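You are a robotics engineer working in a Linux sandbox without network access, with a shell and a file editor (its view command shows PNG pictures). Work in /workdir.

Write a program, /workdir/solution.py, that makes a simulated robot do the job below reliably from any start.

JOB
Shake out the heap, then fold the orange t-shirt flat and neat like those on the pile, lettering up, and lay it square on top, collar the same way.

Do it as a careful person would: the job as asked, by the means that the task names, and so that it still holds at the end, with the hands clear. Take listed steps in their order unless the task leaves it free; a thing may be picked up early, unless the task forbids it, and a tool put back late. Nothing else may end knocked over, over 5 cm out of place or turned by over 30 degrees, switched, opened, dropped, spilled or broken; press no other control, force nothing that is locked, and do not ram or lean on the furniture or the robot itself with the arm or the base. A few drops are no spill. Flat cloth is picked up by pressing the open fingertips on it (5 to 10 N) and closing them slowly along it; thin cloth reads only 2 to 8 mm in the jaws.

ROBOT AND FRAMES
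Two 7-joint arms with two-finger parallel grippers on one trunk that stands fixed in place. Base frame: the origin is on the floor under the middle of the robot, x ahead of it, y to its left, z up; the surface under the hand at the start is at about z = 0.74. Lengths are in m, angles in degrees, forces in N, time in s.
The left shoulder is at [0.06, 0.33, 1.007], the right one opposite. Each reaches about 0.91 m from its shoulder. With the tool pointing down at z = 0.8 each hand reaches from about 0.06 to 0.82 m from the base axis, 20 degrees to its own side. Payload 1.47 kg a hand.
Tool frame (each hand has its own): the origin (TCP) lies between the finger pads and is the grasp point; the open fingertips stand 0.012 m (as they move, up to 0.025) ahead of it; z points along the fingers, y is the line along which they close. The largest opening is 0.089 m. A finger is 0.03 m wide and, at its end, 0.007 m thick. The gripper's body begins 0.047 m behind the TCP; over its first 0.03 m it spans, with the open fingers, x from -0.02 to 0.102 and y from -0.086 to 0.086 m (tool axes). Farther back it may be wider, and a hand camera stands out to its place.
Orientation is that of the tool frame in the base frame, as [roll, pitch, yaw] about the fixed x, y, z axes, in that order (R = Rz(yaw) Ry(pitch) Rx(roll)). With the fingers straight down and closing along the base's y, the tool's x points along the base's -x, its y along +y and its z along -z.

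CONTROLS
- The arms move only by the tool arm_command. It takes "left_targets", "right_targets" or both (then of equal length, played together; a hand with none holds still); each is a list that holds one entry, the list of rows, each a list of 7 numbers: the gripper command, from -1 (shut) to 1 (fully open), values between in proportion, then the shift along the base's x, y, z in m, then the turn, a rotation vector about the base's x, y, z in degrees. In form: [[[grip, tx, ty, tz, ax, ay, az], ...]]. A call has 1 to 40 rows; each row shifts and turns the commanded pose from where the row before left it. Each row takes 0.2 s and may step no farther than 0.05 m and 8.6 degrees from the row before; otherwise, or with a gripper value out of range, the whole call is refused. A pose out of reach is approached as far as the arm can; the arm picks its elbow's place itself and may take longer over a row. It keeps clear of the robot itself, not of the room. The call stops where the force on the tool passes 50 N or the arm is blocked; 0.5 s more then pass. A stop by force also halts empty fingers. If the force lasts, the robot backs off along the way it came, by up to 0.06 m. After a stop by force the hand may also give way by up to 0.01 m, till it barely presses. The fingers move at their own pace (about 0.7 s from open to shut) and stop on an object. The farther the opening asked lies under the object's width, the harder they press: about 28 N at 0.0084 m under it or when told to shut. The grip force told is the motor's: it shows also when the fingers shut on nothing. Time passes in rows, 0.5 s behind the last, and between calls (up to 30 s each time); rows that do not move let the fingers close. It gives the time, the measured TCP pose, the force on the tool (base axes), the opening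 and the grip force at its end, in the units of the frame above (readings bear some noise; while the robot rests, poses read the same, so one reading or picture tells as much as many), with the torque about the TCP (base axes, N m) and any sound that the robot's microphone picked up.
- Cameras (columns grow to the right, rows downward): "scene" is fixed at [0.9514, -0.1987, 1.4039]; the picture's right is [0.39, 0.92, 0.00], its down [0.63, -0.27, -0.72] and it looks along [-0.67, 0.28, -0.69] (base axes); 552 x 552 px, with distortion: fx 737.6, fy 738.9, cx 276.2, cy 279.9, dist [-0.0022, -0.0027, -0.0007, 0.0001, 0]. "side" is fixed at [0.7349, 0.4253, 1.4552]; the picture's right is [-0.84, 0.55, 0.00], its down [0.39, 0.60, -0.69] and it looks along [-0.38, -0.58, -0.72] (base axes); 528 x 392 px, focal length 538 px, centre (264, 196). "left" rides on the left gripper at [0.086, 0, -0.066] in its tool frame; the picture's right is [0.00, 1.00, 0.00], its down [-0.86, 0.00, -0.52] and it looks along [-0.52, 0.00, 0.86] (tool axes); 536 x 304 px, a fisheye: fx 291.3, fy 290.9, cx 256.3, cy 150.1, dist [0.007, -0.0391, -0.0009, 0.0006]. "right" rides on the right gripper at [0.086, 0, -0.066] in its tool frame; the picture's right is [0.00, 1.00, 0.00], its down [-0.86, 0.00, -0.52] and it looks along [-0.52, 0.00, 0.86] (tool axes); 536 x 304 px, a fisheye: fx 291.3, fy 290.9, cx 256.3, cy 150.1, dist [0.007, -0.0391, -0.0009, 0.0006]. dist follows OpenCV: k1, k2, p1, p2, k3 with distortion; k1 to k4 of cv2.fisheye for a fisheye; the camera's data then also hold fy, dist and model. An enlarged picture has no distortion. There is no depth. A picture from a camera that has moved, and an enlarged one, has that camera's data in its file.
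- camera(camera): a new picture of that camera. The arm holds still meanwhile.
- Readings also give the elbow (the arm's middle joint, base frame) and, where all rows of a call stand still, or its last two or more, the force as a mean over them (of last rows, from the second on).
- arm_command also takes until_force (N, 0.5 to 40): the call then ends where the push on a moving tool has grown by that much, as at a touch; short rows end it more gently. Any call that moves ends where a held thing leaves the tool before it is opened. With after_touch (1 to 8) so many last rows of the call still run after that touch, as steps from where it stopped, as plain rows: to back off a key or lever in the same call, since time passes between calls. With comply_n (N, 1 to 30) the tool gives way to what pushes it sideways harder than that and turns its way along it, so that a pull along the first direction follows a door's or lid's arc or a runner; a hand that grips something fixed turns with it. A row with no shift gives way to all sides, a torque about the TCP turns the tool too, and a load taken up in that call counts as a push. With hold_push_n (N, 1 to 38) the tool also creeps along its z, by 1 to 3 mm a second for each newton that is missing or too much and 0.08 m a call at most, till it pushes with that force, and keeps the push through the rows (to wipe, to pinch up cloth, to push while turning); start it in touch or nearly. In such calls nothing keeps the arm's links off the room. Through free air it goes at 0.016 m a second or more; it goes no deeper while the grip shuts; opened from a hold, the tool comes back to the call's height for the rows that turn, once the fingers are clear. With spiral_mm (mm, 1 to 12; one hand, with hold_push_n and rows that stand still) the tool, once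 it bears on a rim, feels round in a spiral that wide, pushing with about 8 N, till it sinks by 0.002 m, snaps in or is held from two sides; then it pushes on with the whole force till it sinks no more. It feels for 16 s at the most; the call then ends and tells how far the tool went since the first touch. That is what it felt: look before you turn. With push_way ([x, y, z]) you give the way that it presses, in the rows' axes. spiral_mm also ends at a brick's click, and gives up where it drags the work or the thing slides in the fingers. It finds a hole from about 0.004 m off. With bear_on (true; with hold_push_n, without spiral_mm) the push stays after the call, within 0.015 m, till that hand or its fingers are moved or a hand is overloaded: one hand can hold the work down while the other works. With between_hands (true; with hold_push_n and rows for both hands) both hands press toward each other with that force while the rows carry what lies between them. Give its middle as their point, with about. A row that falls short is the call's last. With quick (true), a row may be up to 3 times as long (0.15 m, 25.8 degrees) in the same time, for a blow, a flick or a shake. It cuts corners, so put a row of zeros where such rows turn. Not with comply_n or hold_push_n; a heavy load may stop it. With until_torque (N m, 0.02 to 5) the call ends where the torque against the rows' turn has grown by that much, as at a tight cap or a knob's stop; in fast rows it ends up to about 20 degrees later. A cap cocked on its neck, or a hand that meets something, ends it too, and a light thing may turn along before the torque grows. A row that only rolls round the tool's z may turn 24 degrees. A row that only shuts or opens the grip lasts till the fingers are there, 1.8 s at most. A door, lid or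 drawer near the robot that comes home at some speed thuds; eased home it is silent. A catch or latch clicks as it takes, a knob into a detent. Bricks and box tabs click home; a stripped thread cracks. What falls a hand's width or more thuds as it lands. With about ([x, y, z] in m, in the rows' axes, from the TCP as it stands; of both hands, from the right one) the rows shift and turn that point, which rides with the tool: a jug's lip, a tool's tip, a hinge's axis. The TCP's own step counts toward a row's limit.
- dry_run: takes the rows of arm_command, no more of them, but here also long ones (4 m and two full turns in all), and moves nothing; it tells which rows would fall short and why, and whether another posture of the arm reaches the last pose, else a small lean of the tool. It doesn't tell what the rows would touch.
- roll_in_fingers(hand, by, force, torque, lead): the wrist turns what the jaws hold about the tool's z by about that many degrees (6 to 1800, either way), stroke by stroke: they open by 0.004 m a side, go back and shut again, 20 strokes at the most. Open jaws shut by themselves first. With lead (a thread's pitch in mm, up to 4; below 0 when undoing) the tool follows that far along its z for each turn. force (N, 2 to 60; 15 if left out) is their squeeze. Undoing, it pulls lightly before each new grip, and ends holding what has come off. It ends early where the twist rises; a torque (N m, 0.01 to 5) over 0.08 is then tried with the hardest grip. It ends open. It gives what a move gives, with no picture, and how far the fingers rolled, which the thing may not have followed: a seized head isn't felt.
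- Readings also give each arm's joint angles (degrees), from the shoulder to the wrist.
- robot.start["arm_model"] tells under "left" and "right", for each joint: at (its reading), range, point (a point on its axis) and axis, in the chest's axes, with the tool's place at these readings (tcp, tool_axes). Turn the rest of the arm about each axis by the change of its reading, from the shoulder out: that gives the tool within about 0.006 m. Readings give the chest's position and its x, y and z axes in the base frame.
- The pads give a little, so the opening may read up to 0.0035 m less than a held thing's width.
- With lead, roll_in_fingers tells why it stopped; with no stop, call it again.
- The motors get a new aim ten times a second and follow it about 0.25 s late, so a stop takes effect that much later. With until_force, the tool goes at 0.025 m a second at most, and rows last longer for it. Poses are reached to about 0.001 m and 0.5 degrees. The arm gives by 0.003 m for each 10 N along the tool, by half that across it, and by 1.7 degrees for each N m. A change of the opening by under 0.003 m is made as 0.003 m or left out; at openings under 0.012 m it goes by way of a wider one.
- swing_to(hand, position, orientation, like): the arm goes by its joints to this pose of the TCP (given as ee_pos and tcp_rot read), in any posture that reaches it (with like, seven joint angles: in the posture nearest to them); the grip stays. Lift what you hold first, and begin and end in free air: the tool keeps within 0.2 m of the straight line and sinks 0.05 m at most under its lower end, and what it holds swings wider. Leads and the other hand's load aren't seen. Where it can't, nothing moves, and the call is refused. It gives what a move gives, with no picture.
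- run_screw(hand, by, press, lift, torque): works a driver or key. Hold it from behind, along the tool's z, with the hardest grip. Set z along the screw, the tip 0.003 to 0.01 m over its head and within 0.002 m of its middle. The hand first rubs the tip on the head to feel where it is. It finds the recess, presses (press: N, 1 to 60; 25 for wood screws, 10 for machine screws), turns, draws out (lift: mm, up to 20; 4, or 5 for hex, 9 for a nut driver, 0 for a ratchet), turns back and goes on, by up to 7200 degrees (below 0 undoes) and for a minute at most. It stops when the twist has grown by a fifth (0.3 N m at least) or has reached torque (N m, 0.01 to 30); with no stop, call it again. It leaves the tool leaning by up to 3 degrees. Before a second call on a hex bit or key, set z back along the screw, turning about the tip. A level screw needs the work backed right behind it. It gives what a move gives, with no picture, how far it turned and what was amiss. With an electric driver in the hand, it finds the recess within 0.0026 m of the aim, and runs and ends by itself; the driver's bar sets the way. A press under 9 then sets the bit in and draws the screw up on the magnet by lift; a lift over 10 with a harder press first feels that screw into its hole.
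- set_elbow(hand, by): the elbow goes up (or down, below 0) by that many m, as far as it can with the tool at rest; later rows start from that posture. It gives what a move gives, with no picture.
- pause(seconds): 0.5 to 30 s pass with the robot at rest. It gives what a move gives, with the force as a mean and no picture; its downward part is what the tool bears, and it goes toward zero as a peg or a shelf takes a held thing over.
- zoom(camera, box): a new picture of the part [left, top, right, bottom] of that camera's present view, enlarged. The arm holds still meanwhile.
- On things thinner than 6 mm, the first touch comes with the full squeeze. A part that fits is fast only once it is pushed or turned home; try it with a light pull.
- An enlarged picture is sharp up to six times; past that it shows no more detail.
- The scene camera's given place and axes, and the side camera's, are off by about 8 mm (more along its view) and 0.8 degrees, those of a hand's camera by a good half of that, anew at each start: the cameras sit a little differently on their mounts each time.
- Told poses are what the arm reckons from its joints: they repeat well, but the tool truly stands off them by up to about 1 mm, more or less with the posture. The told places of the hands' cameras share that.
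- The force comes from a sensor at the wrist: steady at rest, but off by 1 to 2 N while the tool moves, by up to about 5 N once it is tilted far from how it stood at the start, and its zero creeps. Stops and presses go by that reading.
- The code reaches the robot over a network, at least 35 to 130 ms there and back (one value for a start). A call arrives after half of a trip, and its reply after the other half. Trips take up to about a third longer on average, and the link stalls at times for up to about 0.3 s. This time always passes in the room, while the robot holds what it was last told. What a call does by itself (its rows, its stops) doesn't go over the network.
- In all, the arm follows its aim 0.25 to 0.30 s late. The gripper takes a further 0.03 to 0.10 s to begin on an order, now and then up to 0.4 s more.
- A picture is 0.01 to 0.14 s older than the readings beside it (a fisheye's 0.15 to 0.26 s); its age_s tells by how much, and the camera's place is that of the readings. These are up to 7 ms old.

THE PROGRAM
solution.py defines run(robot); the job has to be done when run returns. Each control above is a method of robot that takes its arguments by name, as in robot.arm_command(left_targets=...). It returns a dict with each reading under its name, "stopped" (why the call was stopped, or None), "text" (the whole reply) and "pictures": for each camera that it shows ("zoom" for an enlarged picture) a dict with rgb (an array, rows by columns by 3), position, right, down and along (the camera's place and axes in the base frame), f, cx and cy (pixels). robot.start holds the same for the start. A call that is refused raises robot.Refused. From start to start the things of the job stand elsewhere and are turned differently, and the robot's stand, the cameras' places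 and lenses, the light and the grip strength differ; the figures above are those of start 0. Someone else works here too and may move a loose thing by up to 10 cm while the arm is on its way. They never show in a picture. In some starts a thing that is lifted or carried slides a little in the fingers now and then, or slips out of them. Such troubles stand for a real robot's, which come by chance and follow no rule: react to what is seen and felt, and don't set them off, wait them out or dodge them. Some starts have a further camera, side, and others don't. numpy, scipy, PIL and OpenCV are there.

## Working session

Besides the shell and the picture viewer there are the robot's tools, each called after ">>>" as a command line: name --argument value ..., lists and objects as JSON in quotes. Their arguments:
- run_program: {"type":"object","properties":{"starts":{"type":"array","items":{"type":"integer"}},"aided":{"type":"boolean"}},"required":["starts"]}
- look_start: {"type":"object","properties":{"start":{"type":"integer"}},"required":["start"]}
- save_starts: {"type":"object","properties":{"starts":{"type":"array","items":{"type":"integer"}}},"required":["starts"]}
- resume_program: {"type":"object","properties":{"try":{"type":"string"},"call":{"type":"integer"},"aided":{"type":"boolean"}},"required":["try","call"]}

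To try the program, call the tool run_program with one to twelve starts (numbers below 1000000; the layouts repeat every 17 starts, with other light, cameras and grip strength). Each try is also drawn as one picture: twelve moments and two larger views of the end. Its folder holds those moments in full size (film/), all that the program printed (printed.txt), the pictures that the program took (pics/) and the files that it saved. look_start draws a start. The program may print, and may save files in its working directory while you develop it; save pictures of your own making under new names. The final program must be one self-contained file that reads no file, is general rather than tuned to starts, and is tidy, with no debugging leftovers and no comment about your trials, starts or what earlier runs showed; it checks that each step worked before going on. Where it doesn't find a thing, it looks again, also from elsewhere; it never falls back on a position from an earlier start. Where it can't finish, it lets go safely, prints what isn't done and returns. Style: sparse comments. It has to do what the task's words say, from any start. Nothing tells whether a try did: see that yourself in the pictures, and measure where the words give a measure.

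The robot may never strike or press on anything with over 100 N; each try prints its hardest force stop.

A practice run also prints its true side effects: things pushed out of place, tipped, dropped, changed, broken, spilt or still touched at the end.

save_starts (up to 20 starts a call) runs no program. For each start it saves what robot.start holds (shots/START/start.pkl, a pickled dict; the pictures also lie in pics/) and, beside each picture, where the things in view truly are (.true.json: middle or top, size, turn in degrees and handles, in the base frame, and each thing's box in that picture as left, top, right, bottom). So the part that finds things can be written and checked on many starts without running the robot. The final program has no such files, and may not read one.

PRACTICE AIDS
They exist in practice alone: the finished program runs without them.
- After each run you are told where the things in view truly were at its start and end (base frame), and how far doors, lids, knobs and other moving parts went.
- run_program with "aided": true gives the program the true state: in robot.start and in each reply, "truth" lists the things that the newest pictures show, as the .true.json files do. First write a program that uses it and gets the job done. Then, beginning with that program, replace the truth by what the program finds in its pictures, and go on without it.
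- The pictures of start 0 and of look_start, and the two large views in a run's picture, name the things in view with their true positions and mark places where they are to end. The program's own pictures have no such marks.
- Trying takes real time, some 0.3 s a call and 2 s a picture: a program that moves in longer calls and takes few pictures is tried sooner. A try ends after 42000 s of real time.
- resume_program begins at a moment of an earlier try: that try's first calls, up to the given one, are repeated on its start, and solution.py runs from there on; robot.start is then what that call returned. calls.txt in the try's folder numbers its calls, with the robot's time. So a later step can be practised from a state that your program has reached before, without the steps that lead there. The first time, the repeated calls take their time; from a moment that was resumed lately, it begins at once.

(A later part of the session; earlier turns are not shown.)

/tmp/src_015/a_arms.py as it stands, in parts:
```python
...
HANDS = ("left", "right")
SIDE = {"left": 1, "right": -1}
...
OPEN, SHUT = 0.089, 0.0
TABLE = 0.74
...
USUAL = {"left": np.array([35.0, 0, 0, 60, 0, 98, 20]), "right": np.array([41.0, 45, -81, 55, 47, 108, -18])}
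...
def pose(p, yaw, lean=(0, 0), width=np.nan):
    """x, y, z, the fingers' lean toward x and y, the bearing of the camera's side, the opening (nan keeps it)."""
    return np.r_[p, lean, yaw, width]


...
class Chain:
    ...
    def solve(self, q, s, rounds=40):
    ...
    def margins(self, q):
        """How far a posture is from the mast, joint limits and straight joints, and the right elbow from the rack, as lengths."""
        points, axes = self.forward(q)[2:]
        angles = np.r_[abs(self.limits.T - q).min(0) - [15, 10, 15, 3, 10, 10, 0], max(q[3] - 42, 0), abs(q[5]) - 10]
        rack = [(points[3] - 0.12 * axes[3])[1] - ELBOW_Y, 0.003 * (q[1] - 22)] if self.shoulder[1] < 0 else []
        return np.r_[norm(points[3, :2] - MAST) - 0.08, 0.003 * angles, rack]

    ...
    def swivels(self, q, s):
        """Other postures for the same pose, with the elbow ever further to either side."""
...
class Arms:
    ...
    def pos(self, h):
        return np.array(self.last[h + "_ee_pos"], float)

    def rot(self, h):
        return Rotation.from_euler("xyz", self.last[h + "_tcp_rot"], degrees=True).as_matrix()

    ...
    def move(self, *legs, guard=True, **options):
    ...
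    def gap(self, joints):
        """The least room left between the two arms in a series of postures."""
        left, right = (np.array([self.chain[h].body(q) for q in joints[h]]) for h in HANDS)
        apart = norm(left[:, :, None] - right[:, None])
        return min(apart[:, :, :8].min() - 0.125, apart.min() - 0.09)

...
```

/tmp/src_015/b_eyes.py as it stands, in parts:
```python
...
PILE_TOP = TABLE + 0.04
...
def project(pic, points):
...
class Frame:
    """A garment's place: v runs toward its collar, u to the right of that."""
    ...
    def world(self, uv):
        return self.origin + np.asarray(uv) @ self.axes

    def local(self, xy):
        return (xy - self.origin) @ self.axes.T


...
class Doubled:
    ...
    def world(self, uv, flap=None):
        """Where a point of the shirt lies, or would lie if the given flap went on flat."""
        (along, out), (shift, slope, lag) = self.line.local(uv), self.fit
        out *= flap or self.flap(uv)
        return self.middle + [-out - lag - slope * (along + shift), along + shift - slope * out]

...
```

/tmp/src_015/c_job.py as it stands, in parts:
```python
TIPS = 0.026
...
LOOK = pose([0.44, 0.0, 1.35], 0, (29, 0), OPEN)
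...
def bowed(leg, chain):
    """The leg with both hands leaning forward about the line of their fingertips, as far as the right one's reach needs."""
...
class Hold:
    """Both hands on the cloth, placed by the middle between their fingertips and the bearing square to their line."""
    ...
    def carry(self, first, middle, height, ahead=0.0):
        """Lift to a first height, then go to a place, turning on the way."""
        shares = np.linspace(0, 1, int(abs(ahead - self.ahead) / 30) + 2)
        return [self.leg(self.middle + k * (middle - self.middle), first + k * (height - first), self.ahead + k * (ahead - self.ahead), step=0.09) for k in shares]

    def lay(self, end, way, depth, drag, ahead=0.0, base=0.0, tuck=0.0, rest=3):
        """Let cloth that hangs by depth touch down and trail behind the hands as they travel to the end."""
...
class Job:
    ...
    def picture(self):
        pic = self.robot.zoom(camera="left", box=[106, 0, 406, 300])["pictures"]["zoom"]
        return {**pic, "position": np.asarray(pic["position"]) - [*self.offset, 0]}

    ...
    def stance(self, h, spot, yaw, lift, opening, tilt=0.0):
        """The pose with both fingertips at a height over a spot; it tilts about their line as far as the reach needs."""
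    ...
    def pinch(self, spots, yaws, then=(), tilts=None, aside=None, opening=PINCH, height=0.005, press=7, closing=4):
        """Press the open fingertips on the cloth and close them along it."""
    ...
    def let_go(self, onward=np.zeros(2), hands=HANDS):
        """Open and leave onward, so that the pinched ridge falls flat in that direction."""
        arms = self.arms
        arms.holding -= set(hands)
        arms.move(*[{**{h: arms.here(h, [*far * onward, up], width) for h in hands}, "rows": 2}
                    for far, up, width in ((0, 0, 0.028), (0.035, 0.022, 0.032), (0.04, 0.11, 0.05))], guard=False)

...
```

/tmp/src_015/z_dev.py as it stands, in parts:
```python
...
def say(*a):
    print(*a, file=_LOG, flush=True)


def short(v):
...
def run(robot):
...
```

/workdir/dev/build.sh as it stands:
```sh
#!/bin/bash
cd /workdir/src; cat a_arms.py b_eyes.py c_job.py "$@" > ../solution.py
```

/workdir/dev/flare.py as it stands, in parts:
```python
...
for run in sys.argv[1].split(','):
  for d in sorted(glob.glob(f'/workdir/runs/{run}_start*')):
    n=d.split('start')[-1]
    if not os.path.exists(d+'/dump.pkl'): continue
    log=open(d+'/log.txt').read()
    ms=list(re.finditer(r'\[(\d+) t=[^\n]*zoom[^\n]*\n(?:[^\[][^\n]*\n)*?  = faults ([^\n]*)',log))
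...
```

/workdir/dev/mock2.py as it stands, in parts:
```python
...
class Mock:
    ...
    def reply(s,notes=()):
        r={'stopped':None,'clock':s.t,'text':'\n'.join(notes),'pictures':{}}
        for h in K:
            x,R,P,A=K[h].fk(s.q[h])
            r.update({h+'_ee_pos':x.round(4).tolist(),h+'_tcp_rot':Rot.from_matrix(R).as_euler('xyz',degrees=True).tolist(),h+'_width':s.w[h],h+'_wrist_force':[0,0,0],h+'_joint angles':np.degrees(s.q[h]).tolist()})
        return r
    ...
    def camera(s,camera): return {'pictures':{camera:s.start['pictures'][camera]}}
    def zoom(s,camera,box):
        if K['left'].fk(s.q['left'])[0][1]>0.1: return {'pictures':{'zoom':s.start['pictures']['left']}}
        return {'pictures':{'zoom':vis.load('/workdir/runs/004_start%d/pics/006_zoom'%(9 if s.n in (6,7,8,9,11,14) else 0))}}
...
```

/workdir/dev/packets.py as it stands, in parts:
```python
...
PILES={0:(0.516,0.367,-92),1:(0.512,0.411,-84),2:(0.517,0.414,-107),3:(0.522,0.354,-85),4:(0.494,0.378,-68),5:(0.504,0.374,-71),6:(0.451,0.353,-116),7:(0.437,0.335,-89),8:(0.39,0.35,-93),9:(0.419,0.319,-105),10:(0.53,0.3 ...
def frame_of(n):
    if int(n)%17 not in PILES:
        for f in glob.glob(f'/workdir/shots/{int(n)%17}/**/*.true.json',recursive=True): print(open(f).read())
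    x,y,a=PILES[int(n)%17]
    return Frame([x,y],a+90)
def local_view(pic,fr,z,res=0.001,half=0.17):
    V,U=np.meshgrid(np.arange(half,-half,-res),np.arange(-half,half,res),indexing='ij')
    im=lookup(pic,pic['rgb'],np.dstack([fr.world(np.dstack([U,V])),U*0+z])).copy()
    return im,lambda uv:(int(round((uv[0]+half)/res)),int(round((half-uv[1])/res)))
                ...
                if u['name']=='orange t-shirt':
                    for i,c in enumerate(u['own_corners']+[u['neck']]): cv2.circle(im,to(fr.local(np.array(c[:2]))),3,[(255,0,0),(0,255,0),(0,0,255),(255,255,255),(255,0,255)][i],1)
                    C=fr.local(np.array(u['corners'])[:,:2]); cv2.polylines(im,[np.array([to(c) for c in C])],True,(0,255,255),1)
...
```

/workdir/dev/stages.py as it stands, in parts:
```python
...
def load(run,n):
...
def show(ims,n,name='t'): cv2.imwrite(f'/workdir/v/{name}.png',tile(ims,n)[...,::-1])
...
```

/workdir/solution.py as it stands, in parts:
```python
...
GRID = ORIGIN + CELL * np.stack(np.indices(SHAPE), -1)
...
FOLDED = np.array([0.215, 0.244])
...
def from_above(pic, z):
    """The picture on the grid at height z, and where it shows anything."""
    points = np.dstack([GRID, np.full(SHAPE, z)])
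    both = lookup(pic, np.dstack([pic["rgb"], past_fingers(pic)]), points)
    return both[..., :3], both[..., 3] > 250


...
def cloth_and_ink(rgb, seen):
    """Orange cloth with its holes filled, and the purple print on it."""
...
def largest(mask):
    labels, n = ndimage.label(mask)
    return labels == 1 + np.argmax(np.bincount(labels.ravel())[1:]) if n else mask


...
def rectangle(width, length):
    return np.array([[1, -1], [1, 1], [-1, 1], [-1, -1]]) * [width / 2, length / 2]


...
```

```bash
cd /workdir; cat > src/v_res.py <<'E'


def experiment(robot):
    calls, dump, start = pickle.load(open("/workdir/runs/%s/dump.pkl" % SOURCE, "rb"))
    robot.start.update({"arm_model": start["arm_model"], "chest position": start["chest position"], "chest axes": start["chest axes"]})
    job = Job(robot)
    arms = job.arms
    job.offset = np.array(OFFSET)
    frame, pile, chain = Frame(*STRIP_AT), Frame(*PILE_AT), arms.chain["right"]
    say("variant", P)
    grip, opening = P.get("grip", 0.052), P.get("opening", 0.065)
    spots, yaws = {h: frame.world([-SIDE[h] * grip, 0]) for h in HANDS}, dict.fromkeys(HANDS, frame.angle + 90)
    hold = Hold(spots, yaws)
    hold.splay = {"left": P.get("lsplay", 0), "right": P.get("splay", 30)}
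    spots["right"] = spots["right"] + 0.01 * frame.axes[0]
    job.pinch(spots, yaws, tilts={"left": -hold.splay["left"], "right": hold.splay["right"]}, opening=opening, height=0.007, press=10, closing=8)
    say("tips", {h: short(frame.local((arms.pos(h) + TIPS * arms.rot(h)[:, 2])[:2])) for h in HANDS})
    hold.span += P.get("span", 0)
    ridge = opening / 2 - 0.007
    legs = hold.carry(0.26, pile.world([0.03, 0.06]), 0.29, pile.angle)
    legs += hold.lay(pile.world([0, ridge - 0.116]), -1, 0.24 - ridge, P.get("drag", 0.035), pile.angle, PILE_TOP - TABLE + 0.008, rest=P.get("rest", 6))
    for leg in legs:
        leg["right"][2] += P.get("dz", 0)
    legs = [bowed(leg, chain) for leg in legs]
    legs = P.get("edit", lambda legs, **k: legs)(legs, hold=hold, pile=pile)

    def snap():
        p = (arms.pos("left") + arms.pos("right")) / 2
        p[2] = max(p[2] - 0.12, 0.8)
        for c in ("scene", "side"):
            u, v = project(next(x[3][c] for x in dump if c in x[3]), p)
            H, W = (552, 552) if c == "scene" else (392, 528)
            u, v = int(np.clip(u, 120, W - 120)), int(np.clip(v, 120, H - 120))
            robot.zoom(camera=c, box=[u - 120, v - 120, u + 120, v + 120])
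        robot.camera(camera="left")

    k = 0
    for cut in P.get("cuts", []):
        arms.move(*legs[k:cut])
        k = cut
        snap()
    arms.move(*legs[k:])
    job.let_go(-1.4 * pile.axes[1])
    arms.move({"left": LOOK + [0, pile.origin[1], 0, 0, 0, 0, 0], "right": pose([0.5, 0.0, 1.1], 0, width=OPEN)})
    job.picture()
    P.get("after", lambda job, pile: None)(job, pile)
    say("  = faults []")


_run = experiment
SOURCE, OFFSET, STRIP_AT, PILE_AT = "015_start42", [-0.0016, 0.0012], ([0.547, -0.048], -89.854), ([0.39, 0.35], -3.0)
E
cat > src/p.py <<'E'
P = {"span": -0.008, "dz": -0.003, "cuts": [1, -3, -1]}
E
cat dev/mocks.sh; cat src/y_mock.py | head -70; sed -n 1,200p dev/mock2.py | head -120
```

```text
#!/bin/bash
cd /workdir; for n in $(seq 0 16); do (OMP_NUM_THREADS=1 python3 dev/mock2.py $n > /tmp/m$n.txt 2>&1) & if (( n % 2 )); then wait; fi; done; wait; for n in $(seq 0 16); do echo "== $n $(grep -c swing_to /tmp/m$n.txt) swings $(grep '^\[' /tmp/m$n.txt | tail -1) $(tail -1 /tmp/m$n.txt)"; grep -B3 -E '^    !|TROUBLE|Error' /tmp/m$n.txt | grep -E '^\[|^    !|TROUBLE|Error' | cut -c1-150; done


def fake(polys, ink=None):
    v = View.__new__(View)
    v.seen = np.ones(SHAPE, bool)
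    v.cloth = np.any([painted(p) for p in polys], 0)
    v.ink = painted(ink) & ((np.indices(SHAPE)[0] % 4) == 0) if ink is not None else ~v.seen
    v.points, v.clear, v.overhanging = GRID[v.cloth], v.seen, v.cloth
    v.area = len(v.points) * CELL ** 2
    return v


def fake_flat(job, x, collar, lo=-1, hi=1, up=True):
    f = Frame([x, job.centre - 0.24 * collar], 90 * collar + 3)
    o = OUTLINE.copy()
    o[:, 0] = np.clip(o[:, 0] * collar, lo, hi) * collar
    return fake([f.world(o)], f.world(rectangle(0.143, 0.07) + LETTERING) if up else None)


def mock_run(robot):
    job = Job(robot)
    Pile.stands = lambda *a: True
    job.begin()
    Arms.width = lambda self, h: 0.006
    Pile.faults = lambda *a: np.zeros(4)
    up = _N // 2 % 2 == 0
    look = job.look_at
    empty = fake([rectangle(0.01, 0.01) + 0.5])
    if os.environ.get("ONLY"):
        views = [fake_flat(job, 0.545, -1, -0.099, 0.099), empty]
        job.folds = 2
        job.survey = lambda *a: (look(0), views.pop(0))[1]
        job.advance()
        return
    view = job.survey()
    job.pick_up(view)
    tip = Job.tip
    move = Arms.move
    Arms.move = lambda self, *legs, **o: move(self, *[{h: leg[h] - [0, SIDE[h] * (0.025 if abs(leg["left"][1] - leg["right"][1]) > 0.5 else 0.02), 0, 0, 0, 0, 0] for h in HANDS} for leg in legs]) if "until_force" in o else move(self, *legs, **o)

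    def diagonal(collar, other):
        look(0)
        first = SLEEVE * [-1, 1] if other is None else HEM * [-1, 1]
        other = SLEEVE if other is None else other
        line = Frame((first + other) / 2, bearing(other - first) + 90)
        middle = np.array([0.74, max(job.centre, job.table.right + 0.27)])
        p, ink = line.local(densely(OUTLINE)), line.local(rectangle(0.15, 0.07) + LETTERING)
        to = lambda p, s: middle + np.c_[-np.maximum(s * p[:, 1], 0) + 0.01, collar * p[:, 0] * 0.95]
        return fake([to(p, 1), to(p, -1)], to(ink, 1) if up else None)
    passes = [[(1, SLEEVE)], [(1, NECK)], [(1, None)], []][_N % 4] + [(-1, NECK if _N % 5 == 0 else SLEEVE)]
    for k, state in enumerate(passes):
        Job.hang_length = lambda self, h, it=iter([0.58] if k else [0.36, 0.46, 0.58] if up else [0.4, 0.58]): next(it)
        Job.tip = lambda self, view, way: (np.array([0.62, 0.03]), bearing(way))
        hold = job.untangle()
        Job.tip = tip
        job.survey = lambda: diagonal(*state)
        job.lay_doubled(hold)
    t = 1 if job.arms.pos("left")[0] < 0.55 else -1
    x = 0.38 + 0.14 if t > 0 else 0.71 - 0.14
    views = [fake_flat(job, x, -1), fake_flat(job, 0.545, -1, *((-1, 0.09) if t > 0 else (-0.09, 1))), fake_flat(job, 0.545, -1, -0.099, 0.099), empty]
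    job.survey = lambda *a: (look(0), views.pop(0))[1]
    for _ in range(3):
        job.advance()
    say("done", job.done)


_run = mock_run
LIMIT = 900
"""Kinematic stand-in: checks row limits, reach, elbow room and joint speeds."""
import pickle, sys, json, glob, os, numpy as np
sys.path.insert(0,'/workdir/dev')
from kin import *; import vis
class Refused(Exception): pass
class Mock:
    Refused=Refused
    def __init__(s,n):
        s.n=n; s.start=pickle.load(open(f'/workdir/shots/{n}/start.pkl','rb'))
        s.q={h:np.radians(s.start[h+'_joint angles']) for h in K}; s.w={h:0.089 for h in K}; s.t=0
    def reply(s,notes=()):
        r={'stopped':None,'clock':s.t,'text':'\n'.join(notes),'pictures':{}}
        for h in K:
            x,R,P,A=K[h].fk(s.q[h])
            r.update({h+'_ee_pos':x.round(4).tolist(),h+'_tcp_rot':Rot.from_matrix(R).as_euler('xyz',degrees=True).tolist(),h+'_width':s.w[h],h+'_wrist_force':[0,0,0],h+'_joint angles':np.degrees(s.q[h]).tolist()})
        return r
    def arm_command(s,quick=False,**k):
        notes=[]; R_={h:np.array(k[h+'_targets'][0]) for h in K if h+'_targets' in k}; st={h:K[h].fk(s.q[h])[:2] for h in R_}; m=3 if quick else 1
        n=len(next(iter(R_.values()))); assert n<=40; worst={}
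        for i in range(n):
            for h in R_:
                r=R_[h][i]; p,R=st[h]; q0=s.q[h]
                assert abs(r[0])<=1 and np.linalg.norm(r[1:4])<=0.05*m and np.linalg.norm(r[4:])<=8.6*m,(h,i,r)
                for j in range(4):
                    p=p+r[1:4]/4; R=Rot.from_rotvec(r[4:]/4,degrees=True).as_matrix()@R
                    s.q[h],e=K[h].ik(p,R,s.q[h])
                st[h]=p,R; s.w[h]=max(0.004,(r[0]+1)*0.0445)
                if abs(s.q[h]-q0)[:4].max()>np.radians(24) or abs(s.q[h]-q0).max()>np.radians(36): worst[h+'f']=f'{h} row {i} fast joint {np.degrees(s.q[h]-q0).round()}'
                if e>2e-3: worst[h+'s']=f'{h} row {i} short {e:.3f} at {p.round(2)}'
                if (np.minimum(s.q[h]-K[h].rng[:,0],K[h].rng[:,1]-s.q[h])<0.02).any(): worst[h+'l']=f'{h} row {i} at limit {np.degrees(s.q[h]).round()}'
            x,R,P,A=K['right'].fk(s.q['right']); hs=P[3]-0.12*A[3]
            if s.t>3 and (hs[1]<-0.42 or s.q['right'][1]<np.radians(21) or np.linalg.norm(P[3,:2]-[-0.09,0])<0.085): worst['h']=f'ELBOW row {i} {hs.round(2)} {P[3].round(2)} {np.degrees(s.q["right"]).round()}'
        s.t+=0.2*n+0.6
        return s.reply(worst.values())
    def swing_to(s,hand,position,orientation,like):
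        s.q[hand],e=K[hand].ik(np.array(position),Rot.from_euler('xyz',orientation,degrees=True).as_matrix(),np.radians(like)); s.t+=1.5
        return s.reply()
    def pause(s,seconds): s.t+=seconds; return s.reply()
    def camera(s,camera): return {'pictures':{camera:s.start['pictures'][camera]}}
    def zoom(s,camera,box):
        if K['left'].fk(s.q['left'])[0][1]>0.1: return {'pictures':{'zoom':s.start['pictures']['left']}}
        return {'pictures':{'zoom':vis.load('/workdir/runs/004_start%d/pics/006_zoom'%(9 if s.n in (6,7,8,9,11,14) else 0))}}
if __name__=='__main__':
    os.environ['N']=sys.argv[1]; sys.path.insert(0,'/workdir'); import solution,time
    t=time.time(); solution.run(Mock(int(sys.argv[1]))); print('cpu',time.time()-t)
```

```bash
cd /workdir; dev/build.sh z_dev.py v_res.py p.py; cat > /tmp/mr.py <<'E'
import sys,os; sys.path.insert(0,'/workdir/dev'); sys.path.insert(0,'/workdir')
from mock2 import *
os.environ['N']='8'
import solution
m=Mock(8); c,d,s=pickle.load(open('/workdir/runs/015_start42/dump.pkl','rb'))
m.q={h:np.radians(c[61][2][h+'_joint angles']) for h in K}; m.start={**m.start,**m.reply(),'pictures':m.start['pictures']}; m.t=10
solution.run(m)
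E
python /tmp/mr.py | cut -c1-160 | head -70
```

```text
variant {'span': -0.008, 'dz': -0.003, 'cuts': [1, -3, -1]}
> pinch {'left': [0.599, -0.048], 'right': [0.485, -0.048]} {'left': 0.146, 'right': 0.146}
[1 t=12.2] arm_command 8 {} 
    l p=[0.599, -0.048, 0.767] w=0.0650 f=[0, 0, 0] q=[34, 51, 2, 75, -2, 54, 36] room 0.100
    r p=[0.486, -0.048, 0.77] w=0.0650 f=[0, 0, 0] q=[110, 55, -63, 130, 84, 20, -14] room 0.029 gap 0.067
[2 t=14.8] arm_command 10 {'hold_push_n': 10} 
    l p=[0.599, -0.048, 0.767] w=0.0040 f=[0, 0, 0] q=[34, 51, 2, 75, -2, 54, 36] room 0.100
    r p=[0.486, -0.048, 0.77] w=0.0040 f=[0, 0, 0] q=[110, 55, -63, 130, 84, 20, -14] room 0.029 gap 0.067
tips {'left': [-0.052, -0.0], 'right': [0.049, -0.0]}
[3 t=16.0] arm_command 3 {} 
    l p=[0.595, -0.048, 1.026] w=0.0040 f=[0, 0, 0] q=[34, 38, 2, 55, -1, 84, 36] room 0.039
    r p=[0.486, -0.048, 1.026] w=0.0040 f=[0, 0, 0] q=[131, 51, -108, 124, 47, 51, 4] room 0.059 gap 0.047
[4 t=16.0] zoom scene []
[5 t=16.0] zoom side []
[6 t=16.0] camera left []
[7 t=19.6] arm_command 15 {} 
    l p=[0.547, 0.39, 1.053] w=0.0040 f=[0, 0, 0] q=[14, -5, -21, 111, 0, 65, 81] room 0.166
    r p=[0.542, 0.281, 1.053] w=0.0040 f=[0, 0, 0] q=[72, 52, -53, 51, 61, 65, -61] room 0.026 gap 0.072
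[8 t=19.6] zoom scene []
[9 t=19.6] zoom side []
[10 t=19.6] camera left []
[11 t=21.2] arm_command 5 {} 
    l p=[0.362, 0.4, 0.851] w=0.0040 f=[0, 0, 0] q=[9, -22, -23, 158, -12, 43, 83] room 0.060
    r p=[0.356, 0.291, 0.85] w=0.0040 f=[0, 0, 0] q=[99, 46, -47, 94, 73, 41, -70] room 0.071 gap 0.070
[12 t=21.2] zoom scene []
[13 t=21.2] zoom side []
[14 t=21.2] camera left []
[15 t=22.2] arm_command 2 {} 
    l p=[0.302, 0.403, 0.828] w=0.0040 f=[0, 0, 0] q=[2, -32, -23, 170, -18, 42, 83] room 0.025
    r p=[0.296, 0.294, 0.828] w=0.0040 f=[0, 0, 0] q=[106, 44, -45, 100, 75, 35, -70] room 0.067 gap 0.070
[16 t=24.0] arm_command 6 {} 
    l p=[0.246, 0.406, 0.938] w=0.0500 f=[0, 0, 0] q=[-2, -62, -17, 164, -15, 77, 80] room 0.041
    r p=[0.24, 0.297, 0.938] w=0.0500 f=[0, 0, 0] q=[122, 33, -57, 104, 59, 39, -53] room 0.033 gap 0.070
[17 t=25.6] arm_command 5 {} 
    l p=[0.44, 0.35, 1.35] w=0.0890 f=[0, 0, 0] q=[37, -27, -22, 84, -17, 92, 10] room 0.127
    r p=[0.5, -0.0, 1.1] w=0.0890 f=[0, 0, 0] q=[87, 37, -81, 73, 37, 98, 15] room 0.044 gap 0.257
[18 t=25.6] zoom left []
  = faults []
```

>>> resume_program --try "015_start42" --call 62 --aided true

```text
start 42: the program ran to its end; ended at 160 s after 18 calls; force stops 0; side effects: none; picture: runs/016_start42/film.png
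truly, at the start (base frame, m): orange t-shirt middle [0.527, 0.01, 0.775], its own corners (two of the hem, then the upper outer ends) [[0.446, 0.015, 0.742], [0.522, 0.033, 0.741], [0.544, -0.088, 0.741], [0.466, 0.083, 0.743]], the middle of its top edge [0.618, -0.043, 0.741], 17% lying open; folded orange t-shirt middle [0.39, 0.35, 0.771], turned -93.0 degrees; folded orange t-shirt middle [0.396, 0.349, 0.75], turned -95.0 degrees
truly, at the end (base frame, m): orange t-shirt middle [0.388, 0.346, 0.793], its own corners (two of the hem, then the upper outer ends) [[0.505, 0.405, 0.787], [0.492, 0.245, 0.796], [0.458, 0.371, 0.795], [0.441, 0.3, 0.787]], the middle of its top edge [0.511, 0.349, 0.784], 27% lying open
```

```bash
cd /workdir; ls -la --time-style=full-iso runs/016_start42/dump.pkl; cut -c1-170 runs/016_start42/log.txt; cat > dev/res.py <<'E'
"""res.py RUN... : packets of resumed experiments"""
import sys,glob; sys.path.insert(0,'/workdir/dev')
from packets import *
r=lambda v: np.round(np.array(v)*1000).astype(int).tolist()
ims=[]
for run in sys.argv[1:]:
    d=glob.glob(f'/workdir/runs/{run}_start*')[0]; n=d.split('start')[-1]; fr=frame_of(n)
    calls,dump,start=pickle.load(open(d+'/dump.pkl','rb')); log=open(d+'/log.txt').read()
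    off=eval(re.search(r'PILE_AT = "\w+", (\[.*?\])',open(d+'/solution.py').read())[1])
    print(run,log.splitlines()[0][:200])
    for k,name,kw,p,t in dump:
        if name!='zoom' or kw['camera']!='left' or p['zoom']['position'][2]<1.3: continue
        p=p['zoom']; p={**p,'position':np.array(p['position'])-[*off,0]}
        rgb,seen=from_above(p,0.797); cloth=largest(cloth_and_ink(rgb,seen&(GRID[...,0]>0.24))[0]); uv=fr.local(GRID[cloth])
        A=np.array([[np.max(s_*uv[abs(uv[:,1]-x)<0.006,0]) for x in (-0.09,-0.03,0.03,0.07)] for s_ in (1,-1)])
        u=[u for u in t if u['name']=='orange t-shirt'][0]
        print('   L',r(A[1]),'R',r(A[0]),'W',r(A.sum(0)),'v',r([uv[:,1].min(),uv[:,1].max()]),'neck',r(fr.local(np.array(u['neck'][:2]))),'own',r(fr.local(np.array(u['own_corners'])[:,:2])),'quad',r(fr.local(np.array(u['corners'])[:,:2])),'top',u['top_z'])
        im,to=local_view(p,fr,0.795,0.0008); cv2.rectangle(im,to(-FOLDED/2),to(FOLDED/2),(0,255,0),1)
        for i,c in enumerate(u['own_corners']+[u['neck']]): cv2.circle(im,to(fr.local(np.array(c[:2]))),3,[(255,0,0),(0,255,0),(0,0,255),(255,255,255),(255,0,255)][i],1)
        cv2.putText(im,f'{run} c{k}',(3,14),0,0.45,(255,255,0),1); ims.append(im)
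extra=[cv2.resize(next(iter(p.values()))['rgb'],None,fx=(s:=min(425/next(iter(p.values()))['rgb'].shape[0],425/next(iter(p.values()))['rgb'].shape[1])),fy=s) for k,name,kw,p,t in dump if not (name=='zoom' and kw['camera']=='left' and p['zoom']['position'][2]>1.3)]
show(ims+extra,4)
E
python dev/res.py 016
```

```text
-rw-r--r-- 1 agent agent 6978962 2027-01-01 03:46:55.758291032 +0000 runs/016_start42/dump.pkl
variant {'span': -0.008, 'dz': -0.003, 'cuts': [1, -3, -1]}
> pinch {'left': [0.599, -0.048], 'right': [0.485, -0.048]} {'left': 0.146, 'right': 0.146}
[1 t=139.9] arm_command 8 {} 
    l p=[0.599, -0.049, 0.77] w=0.0649 f=[0.0, -0.7, 1.0] q=[32, 51, 4, 75, -3, 55, 37] room 0.099
    r p=[0.486, -0.049, 0.77] w=0.0649 f=[0.4, -0.1, 0.0] q=[109, 55, -63, 130, 83, 20, -14] room 0.029 gap 0.068
[2 t=144.1] arm_command 10 {'hold_push_n': 10} 
    l p=[0.601, -0.05, 0.77] w=0.0067 f=[-0.2, -0.1, 10.3] q=[33, 50, 4, 76, -3, 53, 37] room 0.101
    r p=[0.49, -0.049, 0.772] w=0.0067 f=[0.8, 0.2, 12.4] q=[108, 54, -62, 130, 84, 19, -15] room 0.026 gap 0.066
tips {'left': [-0.055, 0.002], 'right': [0.043, 0.0]}
[3 t=146.2] arm_command 3 {} 
    l p=[0.593, -0.047, 1.017] w=0.0063 f=[0.5, 0.0, 0.6] q=[33, 38, 4, 56, -2, 84, 36] room 0.041
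    r p=[0.484, -0.048, 1.019] w=0.0063 f=[-0.4, -0.4, -0.9] q=[131, 51, -108, 125, 47, 51, 4] room 0.059 gap 0.049
[4 t=146.2] zoom scene [([[0.596, -0.055, 0.774], [0.459, -0.039, 0.781], [0.578, -0.061, 0.835], [0.492, -0.044, 0.844]], [0.554, -0.087, 0.78], 0.1)]
[5 t=146.2] zoom side [([[0.595, -0.054, 0.774], [0.454, -0.042, 0.781], [0.577, -0.06, 0.835], [0.491, -0.043, 0.844]], [0.552, -0.086, 0.78], 0.1)]
[6 t=146.2] camera left [([[0.598, -0.046, 0.773], [0.457, -0.044, 0.782], [0.577, -0.059, 0.836], [0.491, -0.043, 0.844]], [0.553, -0.084, 0.78], 0.1)]
[7 t=150.8] arm_command 14 {} 
    l p=[0.547, 0.389, 1.055] w=0.0063 f=[-0.1, -0.4, 0.0] q=[11, -5, -18, 110, 0, 66, 80] room 0.167
    r p=[0.542, 0.282, 1.053] w=0.0061 f=[0.4, -0.4, -0.4] q=[71, 52, -52, 50, 59, 65, -60] room 0.024 gap 0.071
[8 t=150.8] zoom scene [([[0.563, 0.396, 0.811], [0.54, 0.265, 0.811], [0.562, 0.371, 0.869], [0.542, 0.304, 0.873]], [0.59, 0.353, 0.817], 0.09)]
[9 t=150.8] zoom side [([[0.569, 0.396, 0.811], [0.555, 0.262, 0.812], [0.569, 0.371, 0.869], [0.55, 0.304, 0.873]], [0.599, 0.353, 0.819], 0.1)]
[10 t=150.8] camera left [([[0.565, 0.397, 0.811], [0.553, 0.262, 0.812], [0.566, 0.371, 0.869], [0.549, 0.304, 0.873]], [0.597, 0.353, 0.819], 0.1)]
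[11 t=153.6] arm_command 5 {} 
    l p=[0.364, 0.4, 0.851] w=0.0063 f=[0.0, -0.4, 0.4] q=[5, -21, -19, 158, -10, 43, 82] room 0.060
    r p=[0.358, 0.291, 0.851] w=0.0061 f=[0.3, -0.1, -0.2] q=[99, 46, -47, 94, 72, 41, -70] room 0.072 gap 0.069
[12 t=153.6] zoom scene [([[0.54, 0.405, 0.766], [0.526, 0.258, 0.753], [0.507, 0.372, 0.798], [0.485, 0.303, 0.787]], [0.543, 0.353, 0.751], 0.24)]
[13 t=153.6] zoom side [([[0.54, 0.405, 0.766], [0.526, 0.258, 0.753], [0.507, 0.372, 0.798], [0.485, 0.303, 0.787]], [0.543, 0.353, 0.751], 0.23)]
[14 t=153.6] camera left [([[0.54, 0.405, 0.766], [0.526, 0.258, 0.753], [0.507, 0.372, 0.798], [0.485, 0.303, 0.787]], [0.543, 0.353, 0.751], 0.24)]
[15 t=155.9] arm_command 2 {} 
    l p=[0.301, 0.403, 0.829] w=0.0063 f=[0.2, -0.3, 0.3] q=[0, -33, -21, 170, -17, 42, 82] room 0.024
    r p=[0.296, 0.294, 0.827] w=0.0061 f=[0.8, -0.5, 0.3] q=[106, 44, -44, 100, 75, 34, -70] room 0.066 gap 0.070
[16 t=157.9] arm_command 6 {} 
    l p=[0.244, 0.406, 0.938] w=0.0504 f=[0.1, 0.1, 0.4] q=[-4, -62, -16, 165, -14, 77, 79] room 0.040
    r p=[0.239, 0.297, 0.937] w=0.0496 f=[0.6, -0.4, -0.3] q=[122, 33, -57, 104, 59, 39, -53] room 0.033 gap 0.071
[17 t=160.3] arm_command 5 {} 
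    l p=[0.44, 0.351, 1.35] w=0.0884 f=[0.2, -0.1, 0.3] q=[35, -27, -21, 84, -16, 92, 9] room 0.128
    r p=[0.5, 0.002, 1.101] w=0.0888 f=[0.3, -0.2, 0.0] q=[87, 37, -81, 72, 37, 98, 15] room 0.045 gap 0.256
[18 t=160.3] zoom left [([[0.505, 0.405, 0.787], [0.492, 0.245, 0.796], [0.458, 0.371, 0.795], [0.441, 0.3, 0.787]], [0.511, 0.349, 0.784], 0.27)]
  = faults []
016 variant {'span': -0.008, 'dz': -0.003, 'cuts': [1, -3, -1]}
   L [92, 95, 102, 104] R [87, 100, 112, 118] W [179, 195, 214, 222] v [-122, 133] neck [-5, 121] own [[-61, 112], [100, 107], [-25, 67], [47, 54]] quad [[89, -107], [120, 99], [-96, 114], [-85, -109]] top 0.819
```

View /workdir/v/t.png

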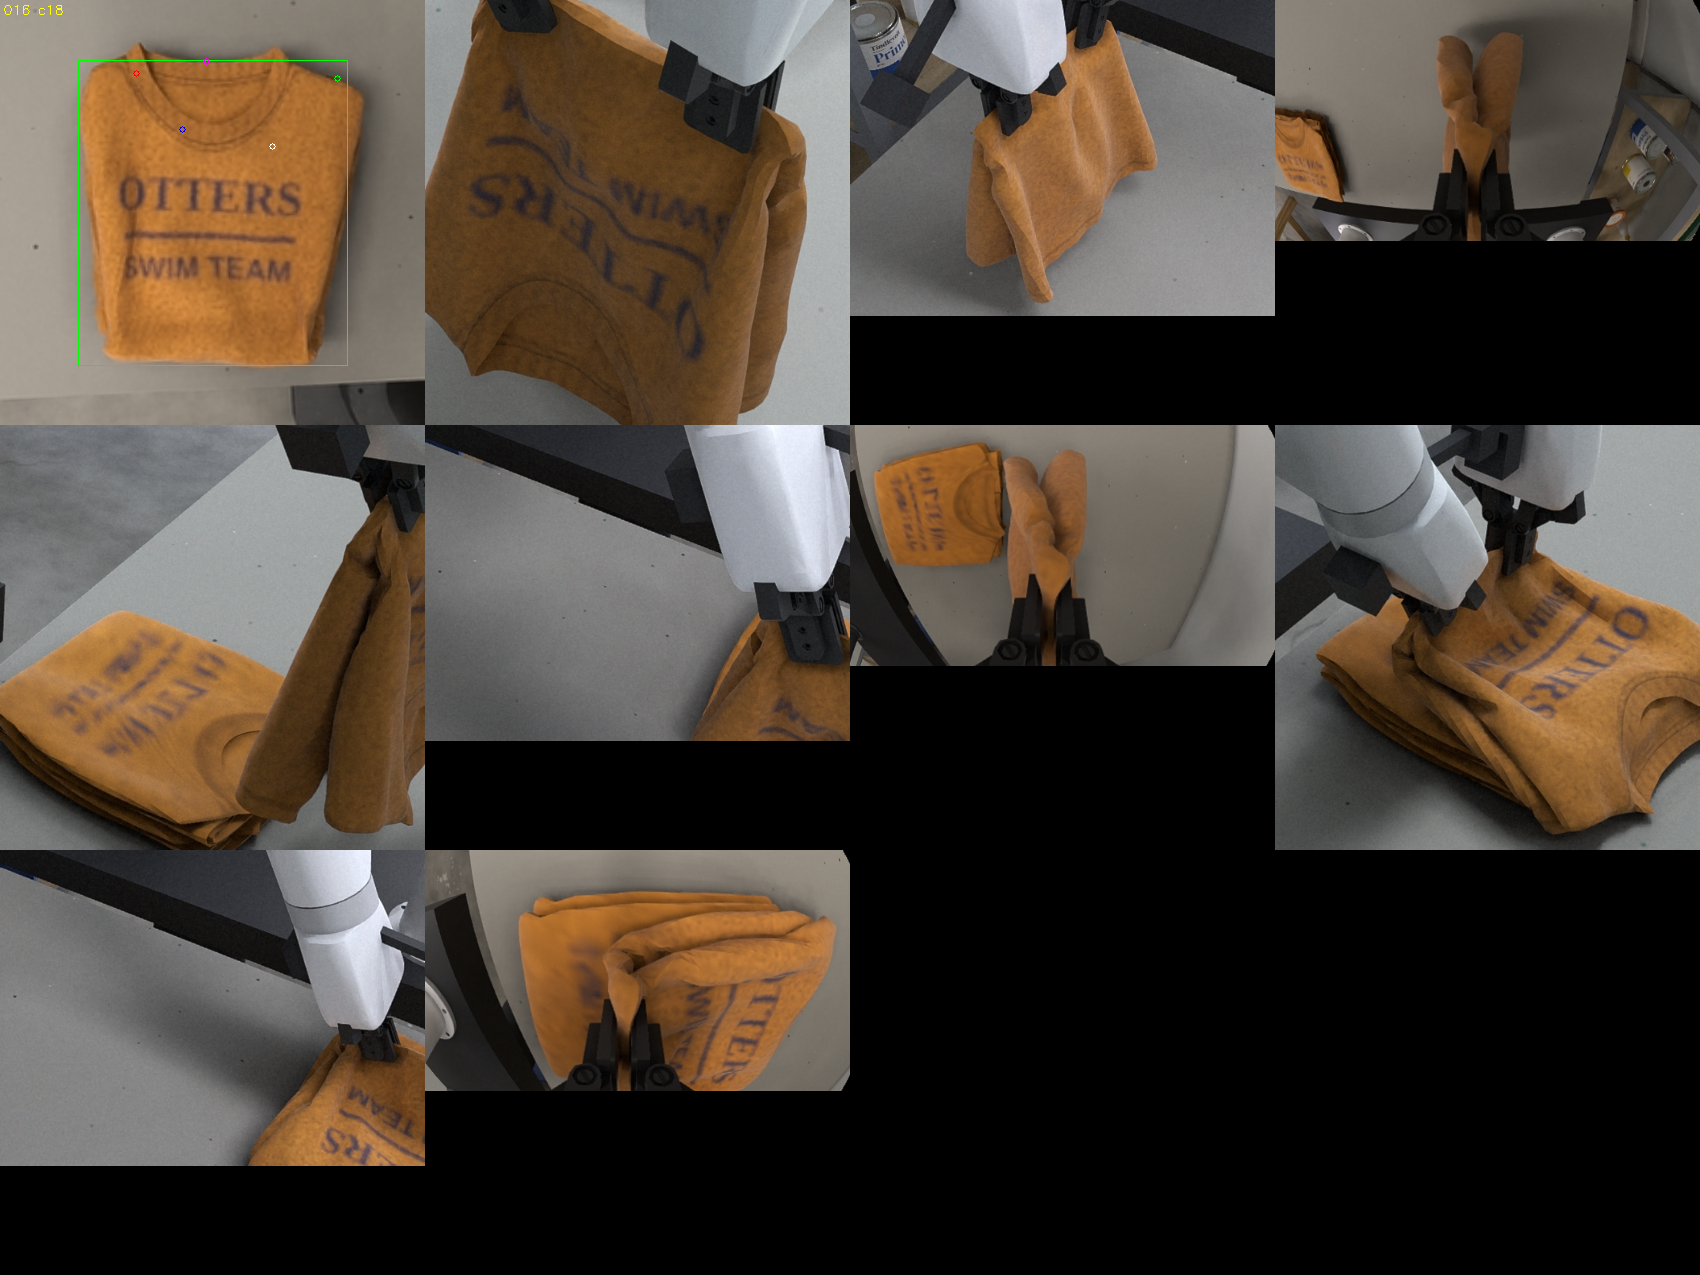

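```bash
cd /workdir; cat > /tmp/flip.py <<'E'
import sys,pickle; sys.path.insert(0,'/workdir/dev')
import numpy as np
exec(open('/workdir/src/a_arms.py').read()+open('/workdir/src/b_eyes.py').read()+open('/workdir/src/c_job.py').read())
from packets import PILES
np.set_printoptions(suppress=True,linewidth=200,precision=3)
class R: start=pickle.load(open('/workdir/shots/0/start.pkl','rb'))
job=Job(R); arms=job.arms; C=arms.chain
for y in (-0.05,-0.01):
  for splay in (0,8):
    fr=Frame([0.547,y],-90)
    sl=job.stance('left',fr.world([-0.052,0]),0,0.007,0.065); sr=job.stance('right',fr.world([0.052,0]),0,0.007,0.065,splay)
    ql=C['left'].solve(USUAL['left'],sl); q0=C['right'].solve(USUAL['right'],sr)
    print(y,splay,'left',ql.round())
    for q in sorted([q0,*C['right'].swivels(q0,sr)],key=lambda q:q[0]):
        print('   ',q.round(),'margin %.3f'%C['right'].margins(q).min(),'gap %.3f'%arms.gap({'left':[ql],'right':[q]}), 'best left gap %.3f'%max(arms.gap({'left':[l],'right':[q]}) for l in C['left'].swivels(ql,sl) if C['left'].margins(l).min()>0.03))
E
python /tmp/flip.py; grep -h "STOP" runs/0*/log.txt | grep -v "as much as was asked" | cut -c1-200 | sort | uniq | head -20
```

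```text
-0.05 0 left [35. 51. -0. 75.  0. 54. 35.]
    [ 41.  27.  -9. 118.   7.  36.  28.] margin 0.014 gap -0.029 best left gap 0.009
    [ 53.  28. -21. 117.  17.  37.  21.] margin 0.019 gap -0.029 best left gap 0.009
    [ 65.  31. -33. 117.  27.  39.  14.] margin 0.028 gap -0.029 best left gap 0.009
    [ 75.  36. -45. 116.  37.  43.   7.] margin 0.043 gap -0.029 best left gap 0.009
    [ 84.  43. -55. 114.  48.  49.   1.] margin 0.064 gap -0.029 best left gap 0.009
    [ 90.  52. -65. 113.  59.  57.  -5.] margin 0.091 gap -0.029 best left gap 0.009
    [  93.  118. -110.  112.  111.  117.   -9.] margin -0.030 gap -0.029 best left gap 0.009
    [  93.  118. -109.  112.  111.  117.   -9.] margin -0.030 gap -0.029 best left gap 0.009
    [ 95.  63. -74. 112.  69.  66.  -9.] margin 0.107 gap -0.029 best left gap 0.009
    [  95.  112. -105.  112.  106.  112.  -10.] margin -0.013 gap -0.029 best left gap 0.009
    [ 97.  75. -82. 112.  79.  77. -12.] margin 0.090 gap -0.029 best left gap 0.009
    [ 98. 100. -97. 111.  97. 100. -12.] margin 0.023 gap -0.029 best left gap 0.009
    [ 98.  88. -89. 111.  88.  89. -13.] margin 0.061 gap -0.029 best left gap 0.009
-0.05 8 left [35. 51. -0. 75.  0. 54. 35.]
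    [ 51.  26. -17. 123.   6.  26.  30.] margin 0.011 gap -0.010 best left gap 0.022
    [ 62.  28. -28. 123.  17.  27.  22.] margin 0.017 gap -0.010 best left gap 0.022
    [ 72.  31. -38. 122.  29.  29.  14.] margin 0.028 gap -0.010 best left gap 0.022
    [ 82.  36. -48. 121.  41.  33.   6.] margin 0.043 gap -0.010 best left gap 0.022
    [ 90.  44. -58. 119.  53.  39.  -1.] margin 0.065 gap -0.010 best left gap 0.022
    [ 96.  53. -66. 118.  64.  48.  -6.] margin 0.093 gap -0.010 best left gap 0.022
    [100.  64. -75. 117.  74.  58. -10.] margin 0.082 gap -0.010 best left gap 0.022
    [ 100.  118. -105.  118.  111.  107.   -9.] margin -0.030 gap -0.010 best left gap 0.022
    [ 100.  118. -105.  118.  111.  107.   -9.] margin -0.030 gap -0.010 best left gap 0.022
    [ 101.  115. -103.  117.  109.  105.   -9.] margin -0.022 gap -0.010 best left gap 0.022
    [103.  77. -82. 117.  83.  69. -12.] margin 0.063 gap -0.010 best left gap 0.022
    [103. 103. -96. 117. 100.  93. -12.] margin 0.016 gap -0.010 best left gap 0.022
    [104.  89. -89. 117.  92.  81. -13.] margin 0.056 gap -0.010 best left gap 0.022
-0.01 0 left [33. 46. -1. 84.  1. 50. 32.]
    [ 42.  30.  -6. 112.   5.  38.  33.] margin 0.024 gap -0.034 best left gap 0.008
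    [ 54.  31. -19. 112.  15.  39.  26.] margin 0.028 gap -0.034 best left gap 0.008
    [ 65.  34. -31. 111.  26.  42.  19.] margin 0.037 gap -0.034 best left gap 0.008
    [ 75.  39. -42. 110.  37.  45.  12.] margin 0.051 gap -0.034 best left gap 0.008
    [ 84.  46. -53. 109.  48.  51.   6.] margin 0.071 gap -0.034 best left gap 0.008
    [ 90.  54. -63. 108.  59.  58.   0.] margin 0.097 gap -0.034 best left gap 0.008
    [  93.  118. -112.  107.  113.  117.   -3.] margin -0.030 gap -0.034 best left gap 0.008
    [  93.  118. -112.  107.  113.  117.   -3.] margin -0.030 gap -0.034 best left gap 0.008
    [ 95.  65. -73. 107.  69.  68.  -4.] margin 0.106 gap -0.034 best left gap 0.008
    [  95.  112. -107.  106.  108.  112.   -5.] margin -0.013 gap -0.034 best left gap 0.008
    [ 97.  76. -82. 106.  79.  78.  -6.] margin 0.089 gap -0.034 best left gap 0.008
    [ 97. 101. -98. 106.  98. 101.  -7.] margin 0.022 gap -0.034 best left gap 0.008
    [ 98.  88. -90. 106.  89.  89.  -7.] margin 0.059 gap -0.034 best left gap 0.008
-0.01 8 left [33. 46. -1. 84.  1. 50. 32.]
    [ 52.  29. -15. 118.   4.  28.  36.] margin 0.020 gap -0.017 best left gap 0.022
    [ 63.  31. -26. 117.  16.  29.  28.] margin 0.026 gap -0.017 best left gap 0.022
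    [ 73.  34. -36. 116.  27.  32.  20.] margin 0.036 gap -0.017 best left gap 0.022
    [ 82.  39. -46. 115.  39.  36.  12.] margin 0.052 gap -0.017 best left gap 0.022
    [ 90.  46. -56. 114.  51.  42.   5.] margin 0.073 gap -0.017 best left gap 0.022
    [ 96.  55. -65. 113.  63.  50.  -1.] margin 0.100 gap -0.017 best left gap 0.022
    [ 100.  118. -108.  112.  112.  107.   -3.] margin -0.030 gap -0.017 best left gap 0.022
    [ 100.  118. -108.  112.  112.  107.   -3.] margin -0.030 gap -0.017 best left gap 0.022
    [100.  66. -74. 112.  73.  59.  -5.] margin 0.080 gap -0.017 best left gap 0.022
    [ 100.  115. -106.  112.  110.  105.   -4.] margin -0.022 gap -0.017 best left gap 0.022
    [103.  78. -82. 111.  83.  70.  -7.] margin 0.062 gap -0.017 best left gap 0.022
    [103. 103. -97. 111. 101.  94.  -6.] margin 0.014 gap -0.017 best left gap 0.022
    [104.  91. -90. 111.  92.  82.  -7.] margin 0.052 gap -0.017 best left gap 0.022
[13 t=25.4] arm_command 17 {} STOP stopped in row 7 (right hand): the held thing left the tool; the commanded pose is now the measured one
[13 t=25.6] arm_command 17 {} STOP stopped in row 8 (right hand): the held thing left the tool; the commanded pose is now the measured one
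[13 t=29.1] arm_command 18 {} STOP stopped in row 6 (right hand): the held thing left the tool; the commanded pose is now the measured one
[22 t=36.3] swing_to 0 {'hand': 'left'} STOP stopped (right hand): the arm was blocked; the commanded pose is now the measured one
[35 t=77.7] swing_to 0 {'hand': 'left'} STOP stopped (right hand): the arm was blocked; the commanded pose is now the measured one
[37 t=77.8] arm_command 7 {} STOP stopped in row 7 (left hand): the held thing left the tool; the commanded pose is now the measured one
[83 t=217.1] arm_command 7 {} STOP stopped in row 7 (right hand): the held thing left the tool; the commanded pose is now the measured one
[92 t=235.5] arm_command 7 {} STOP stopped in row 7 (right hand): the held thing left the tool; the commanded pose is now the measured one
[95 t=222.2] arm_command 15 {} STOP stopped in row 6 (left hand): the held thing left the tool; the commanded pose is now the measured one
```

```bash
cd /workdir; python - <<'E'
s=open('src/v_res.py').read()
s=s.replace('''    hold.span += P.get("span", 0)
''','''    hold.span += P.get("span", 0)
    hold.splay = {h: hold.splay[h] + P.get("toe", 0) for h in HANDS}
''')
open('src/v_res.py','w').write(s)
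E
echo 'P = {"span": -0.008, "dz": -0.003, "toe": 10}' > src/p.py; dev/build.sh z_dev.py v_res.py p.py; python /tmp/mr.py | cut -c1-160 | tail -16
```

```text
    r p=[0.486, -0.048, 0.77] w=0.0040 f=[0, 0, 0] q=[110, 55, -63, 130, 84, 20, -14] room 0.029 gap 0.067
tips {'left': [-0.052, -0.0], 'right': [0.049, -0.0]}
[3 t=20.6] arm_command 26 {} 
    l p=[0.302, 0.407, 0.83] w=0.0040 f=[0, 0, 0] q=[-3, -28, -23, 166, -2, 44, 65] room 0.035
    r p=[0.296, 0.29, 0.827] w=0.0040 f=[0, 0, 0] q=[104, 41, -40, 105, 96, 29, -91] room 0.057 gap 0.111
[4 t=22.4] arm_command 6 {} 
    l p=[0.246, 0.41, 0.94] w=0.0500 f=[0, 0, 0] q=[-12, -55, -18, 161, -5, 77, 67] room 0.051
    r p=[0.24, 0.293, 0.937] w=0.0500 f=[0, 0, 0] q=[119, 27, -49, 111, 73, 25, -68] room 0.014 gap 0.111
[5 t=23.9] swing_to 0 {'hand': 'right'} 
    l p=[0.246, 0.41, 0.94] w=0.0500 f=[0, 0, 0] q=[-12, -55, -18, 161, -5, 77, 67] room 0.051
    r p=[0.24, 0.293, 0.937] w=0.0500 f=[0, 0, 0] q=[134, 43, -73, 110, 89, 42, -72] room 0.063 gap 0.111
[6 t=25.5] arm_command 5 {} 
    l p=[0.44, 0.35, 1.35] w=0.0890 f=[0, 0, 0] q=[25, -25, -16, 85, -11, 91, 6] room 0.128
    r p=[0.5, -0.0, 1.1] w=0.0890 f=[0, 0, 0] q=[88, 43, -89, 72, 45, 102, 11] room 0.064 gap 0.252
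[7 t=25.5] zoom left []
  = faults []
```

>>> resume_program --try "015_start42" --call 62 --aided true

```text
start 42: the program ran to its end; ended at 157 s after 7 calls; force stops 0; side effects: none; picture: runs/017_start42/film.png
truly, at the start (base frame, m): orange t-shirt middle [0.527, 0.01, 0.775], its own corners (two of the hem, then the upper outer ends) [[0.446, 0.015, 0.742], [0.522, 0.033, 0.741], [0.544, -0.088, 0.741], [0.466, 0.083, 0.743]], the middle of its top edge [0.618, -0.043, 0.741], 17% lying open; folded orange t-shirt middle [0.39, 0.35, 0.771], turned -93.0 degrees; folded orange t-shirt middle [0.396, 0.349, 0.75], turned -95.0 degrees
truly, at the end (base frame, m): orange t-shirt middle [0.383, 0.344, 0.796], its own corners (two of the hem, then the upper outer ends) [[0.5, 0.372, 0.786], [0.481, 0.258, 0.794], [0.459, 0.376, 0.805], [0.409, 0.285, 0.795]], the middle of its top edge [0.501, 0.351, 0.784], 26% lying open
```

```bash
cd /workdir; python dev/res.py 016 017
```

```text
016 variant {'span': -0.008, 'dz': -0.003, 'cuts': [1, -3, -1]}
   L [92, 95, 102, 104] R [87, 100, 112, 118] W [179, 195, 214, 222] v [-122, 133] neck [-5, 121] own [[-61, 112], [100, 107], [-25, 67], [47, 54]] quad [[89, -107], [120, 99], [-96, 114], [-85, -109]] top 0.819
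017 variant {'span': -0.008, 'dz': -0.003, 'toe': 10}
   L [90, 95, 98, 100] R [87, 100, 110, 116] W [177, 194, 208, 216] v [-122, 127] neck [-7, 111] own [[-28, 109], [87, 96], [-30, 68], [64, 22]] quad [[80, -118], [118, 95], [-90, 112], [-88, -109]] top 0.819
```

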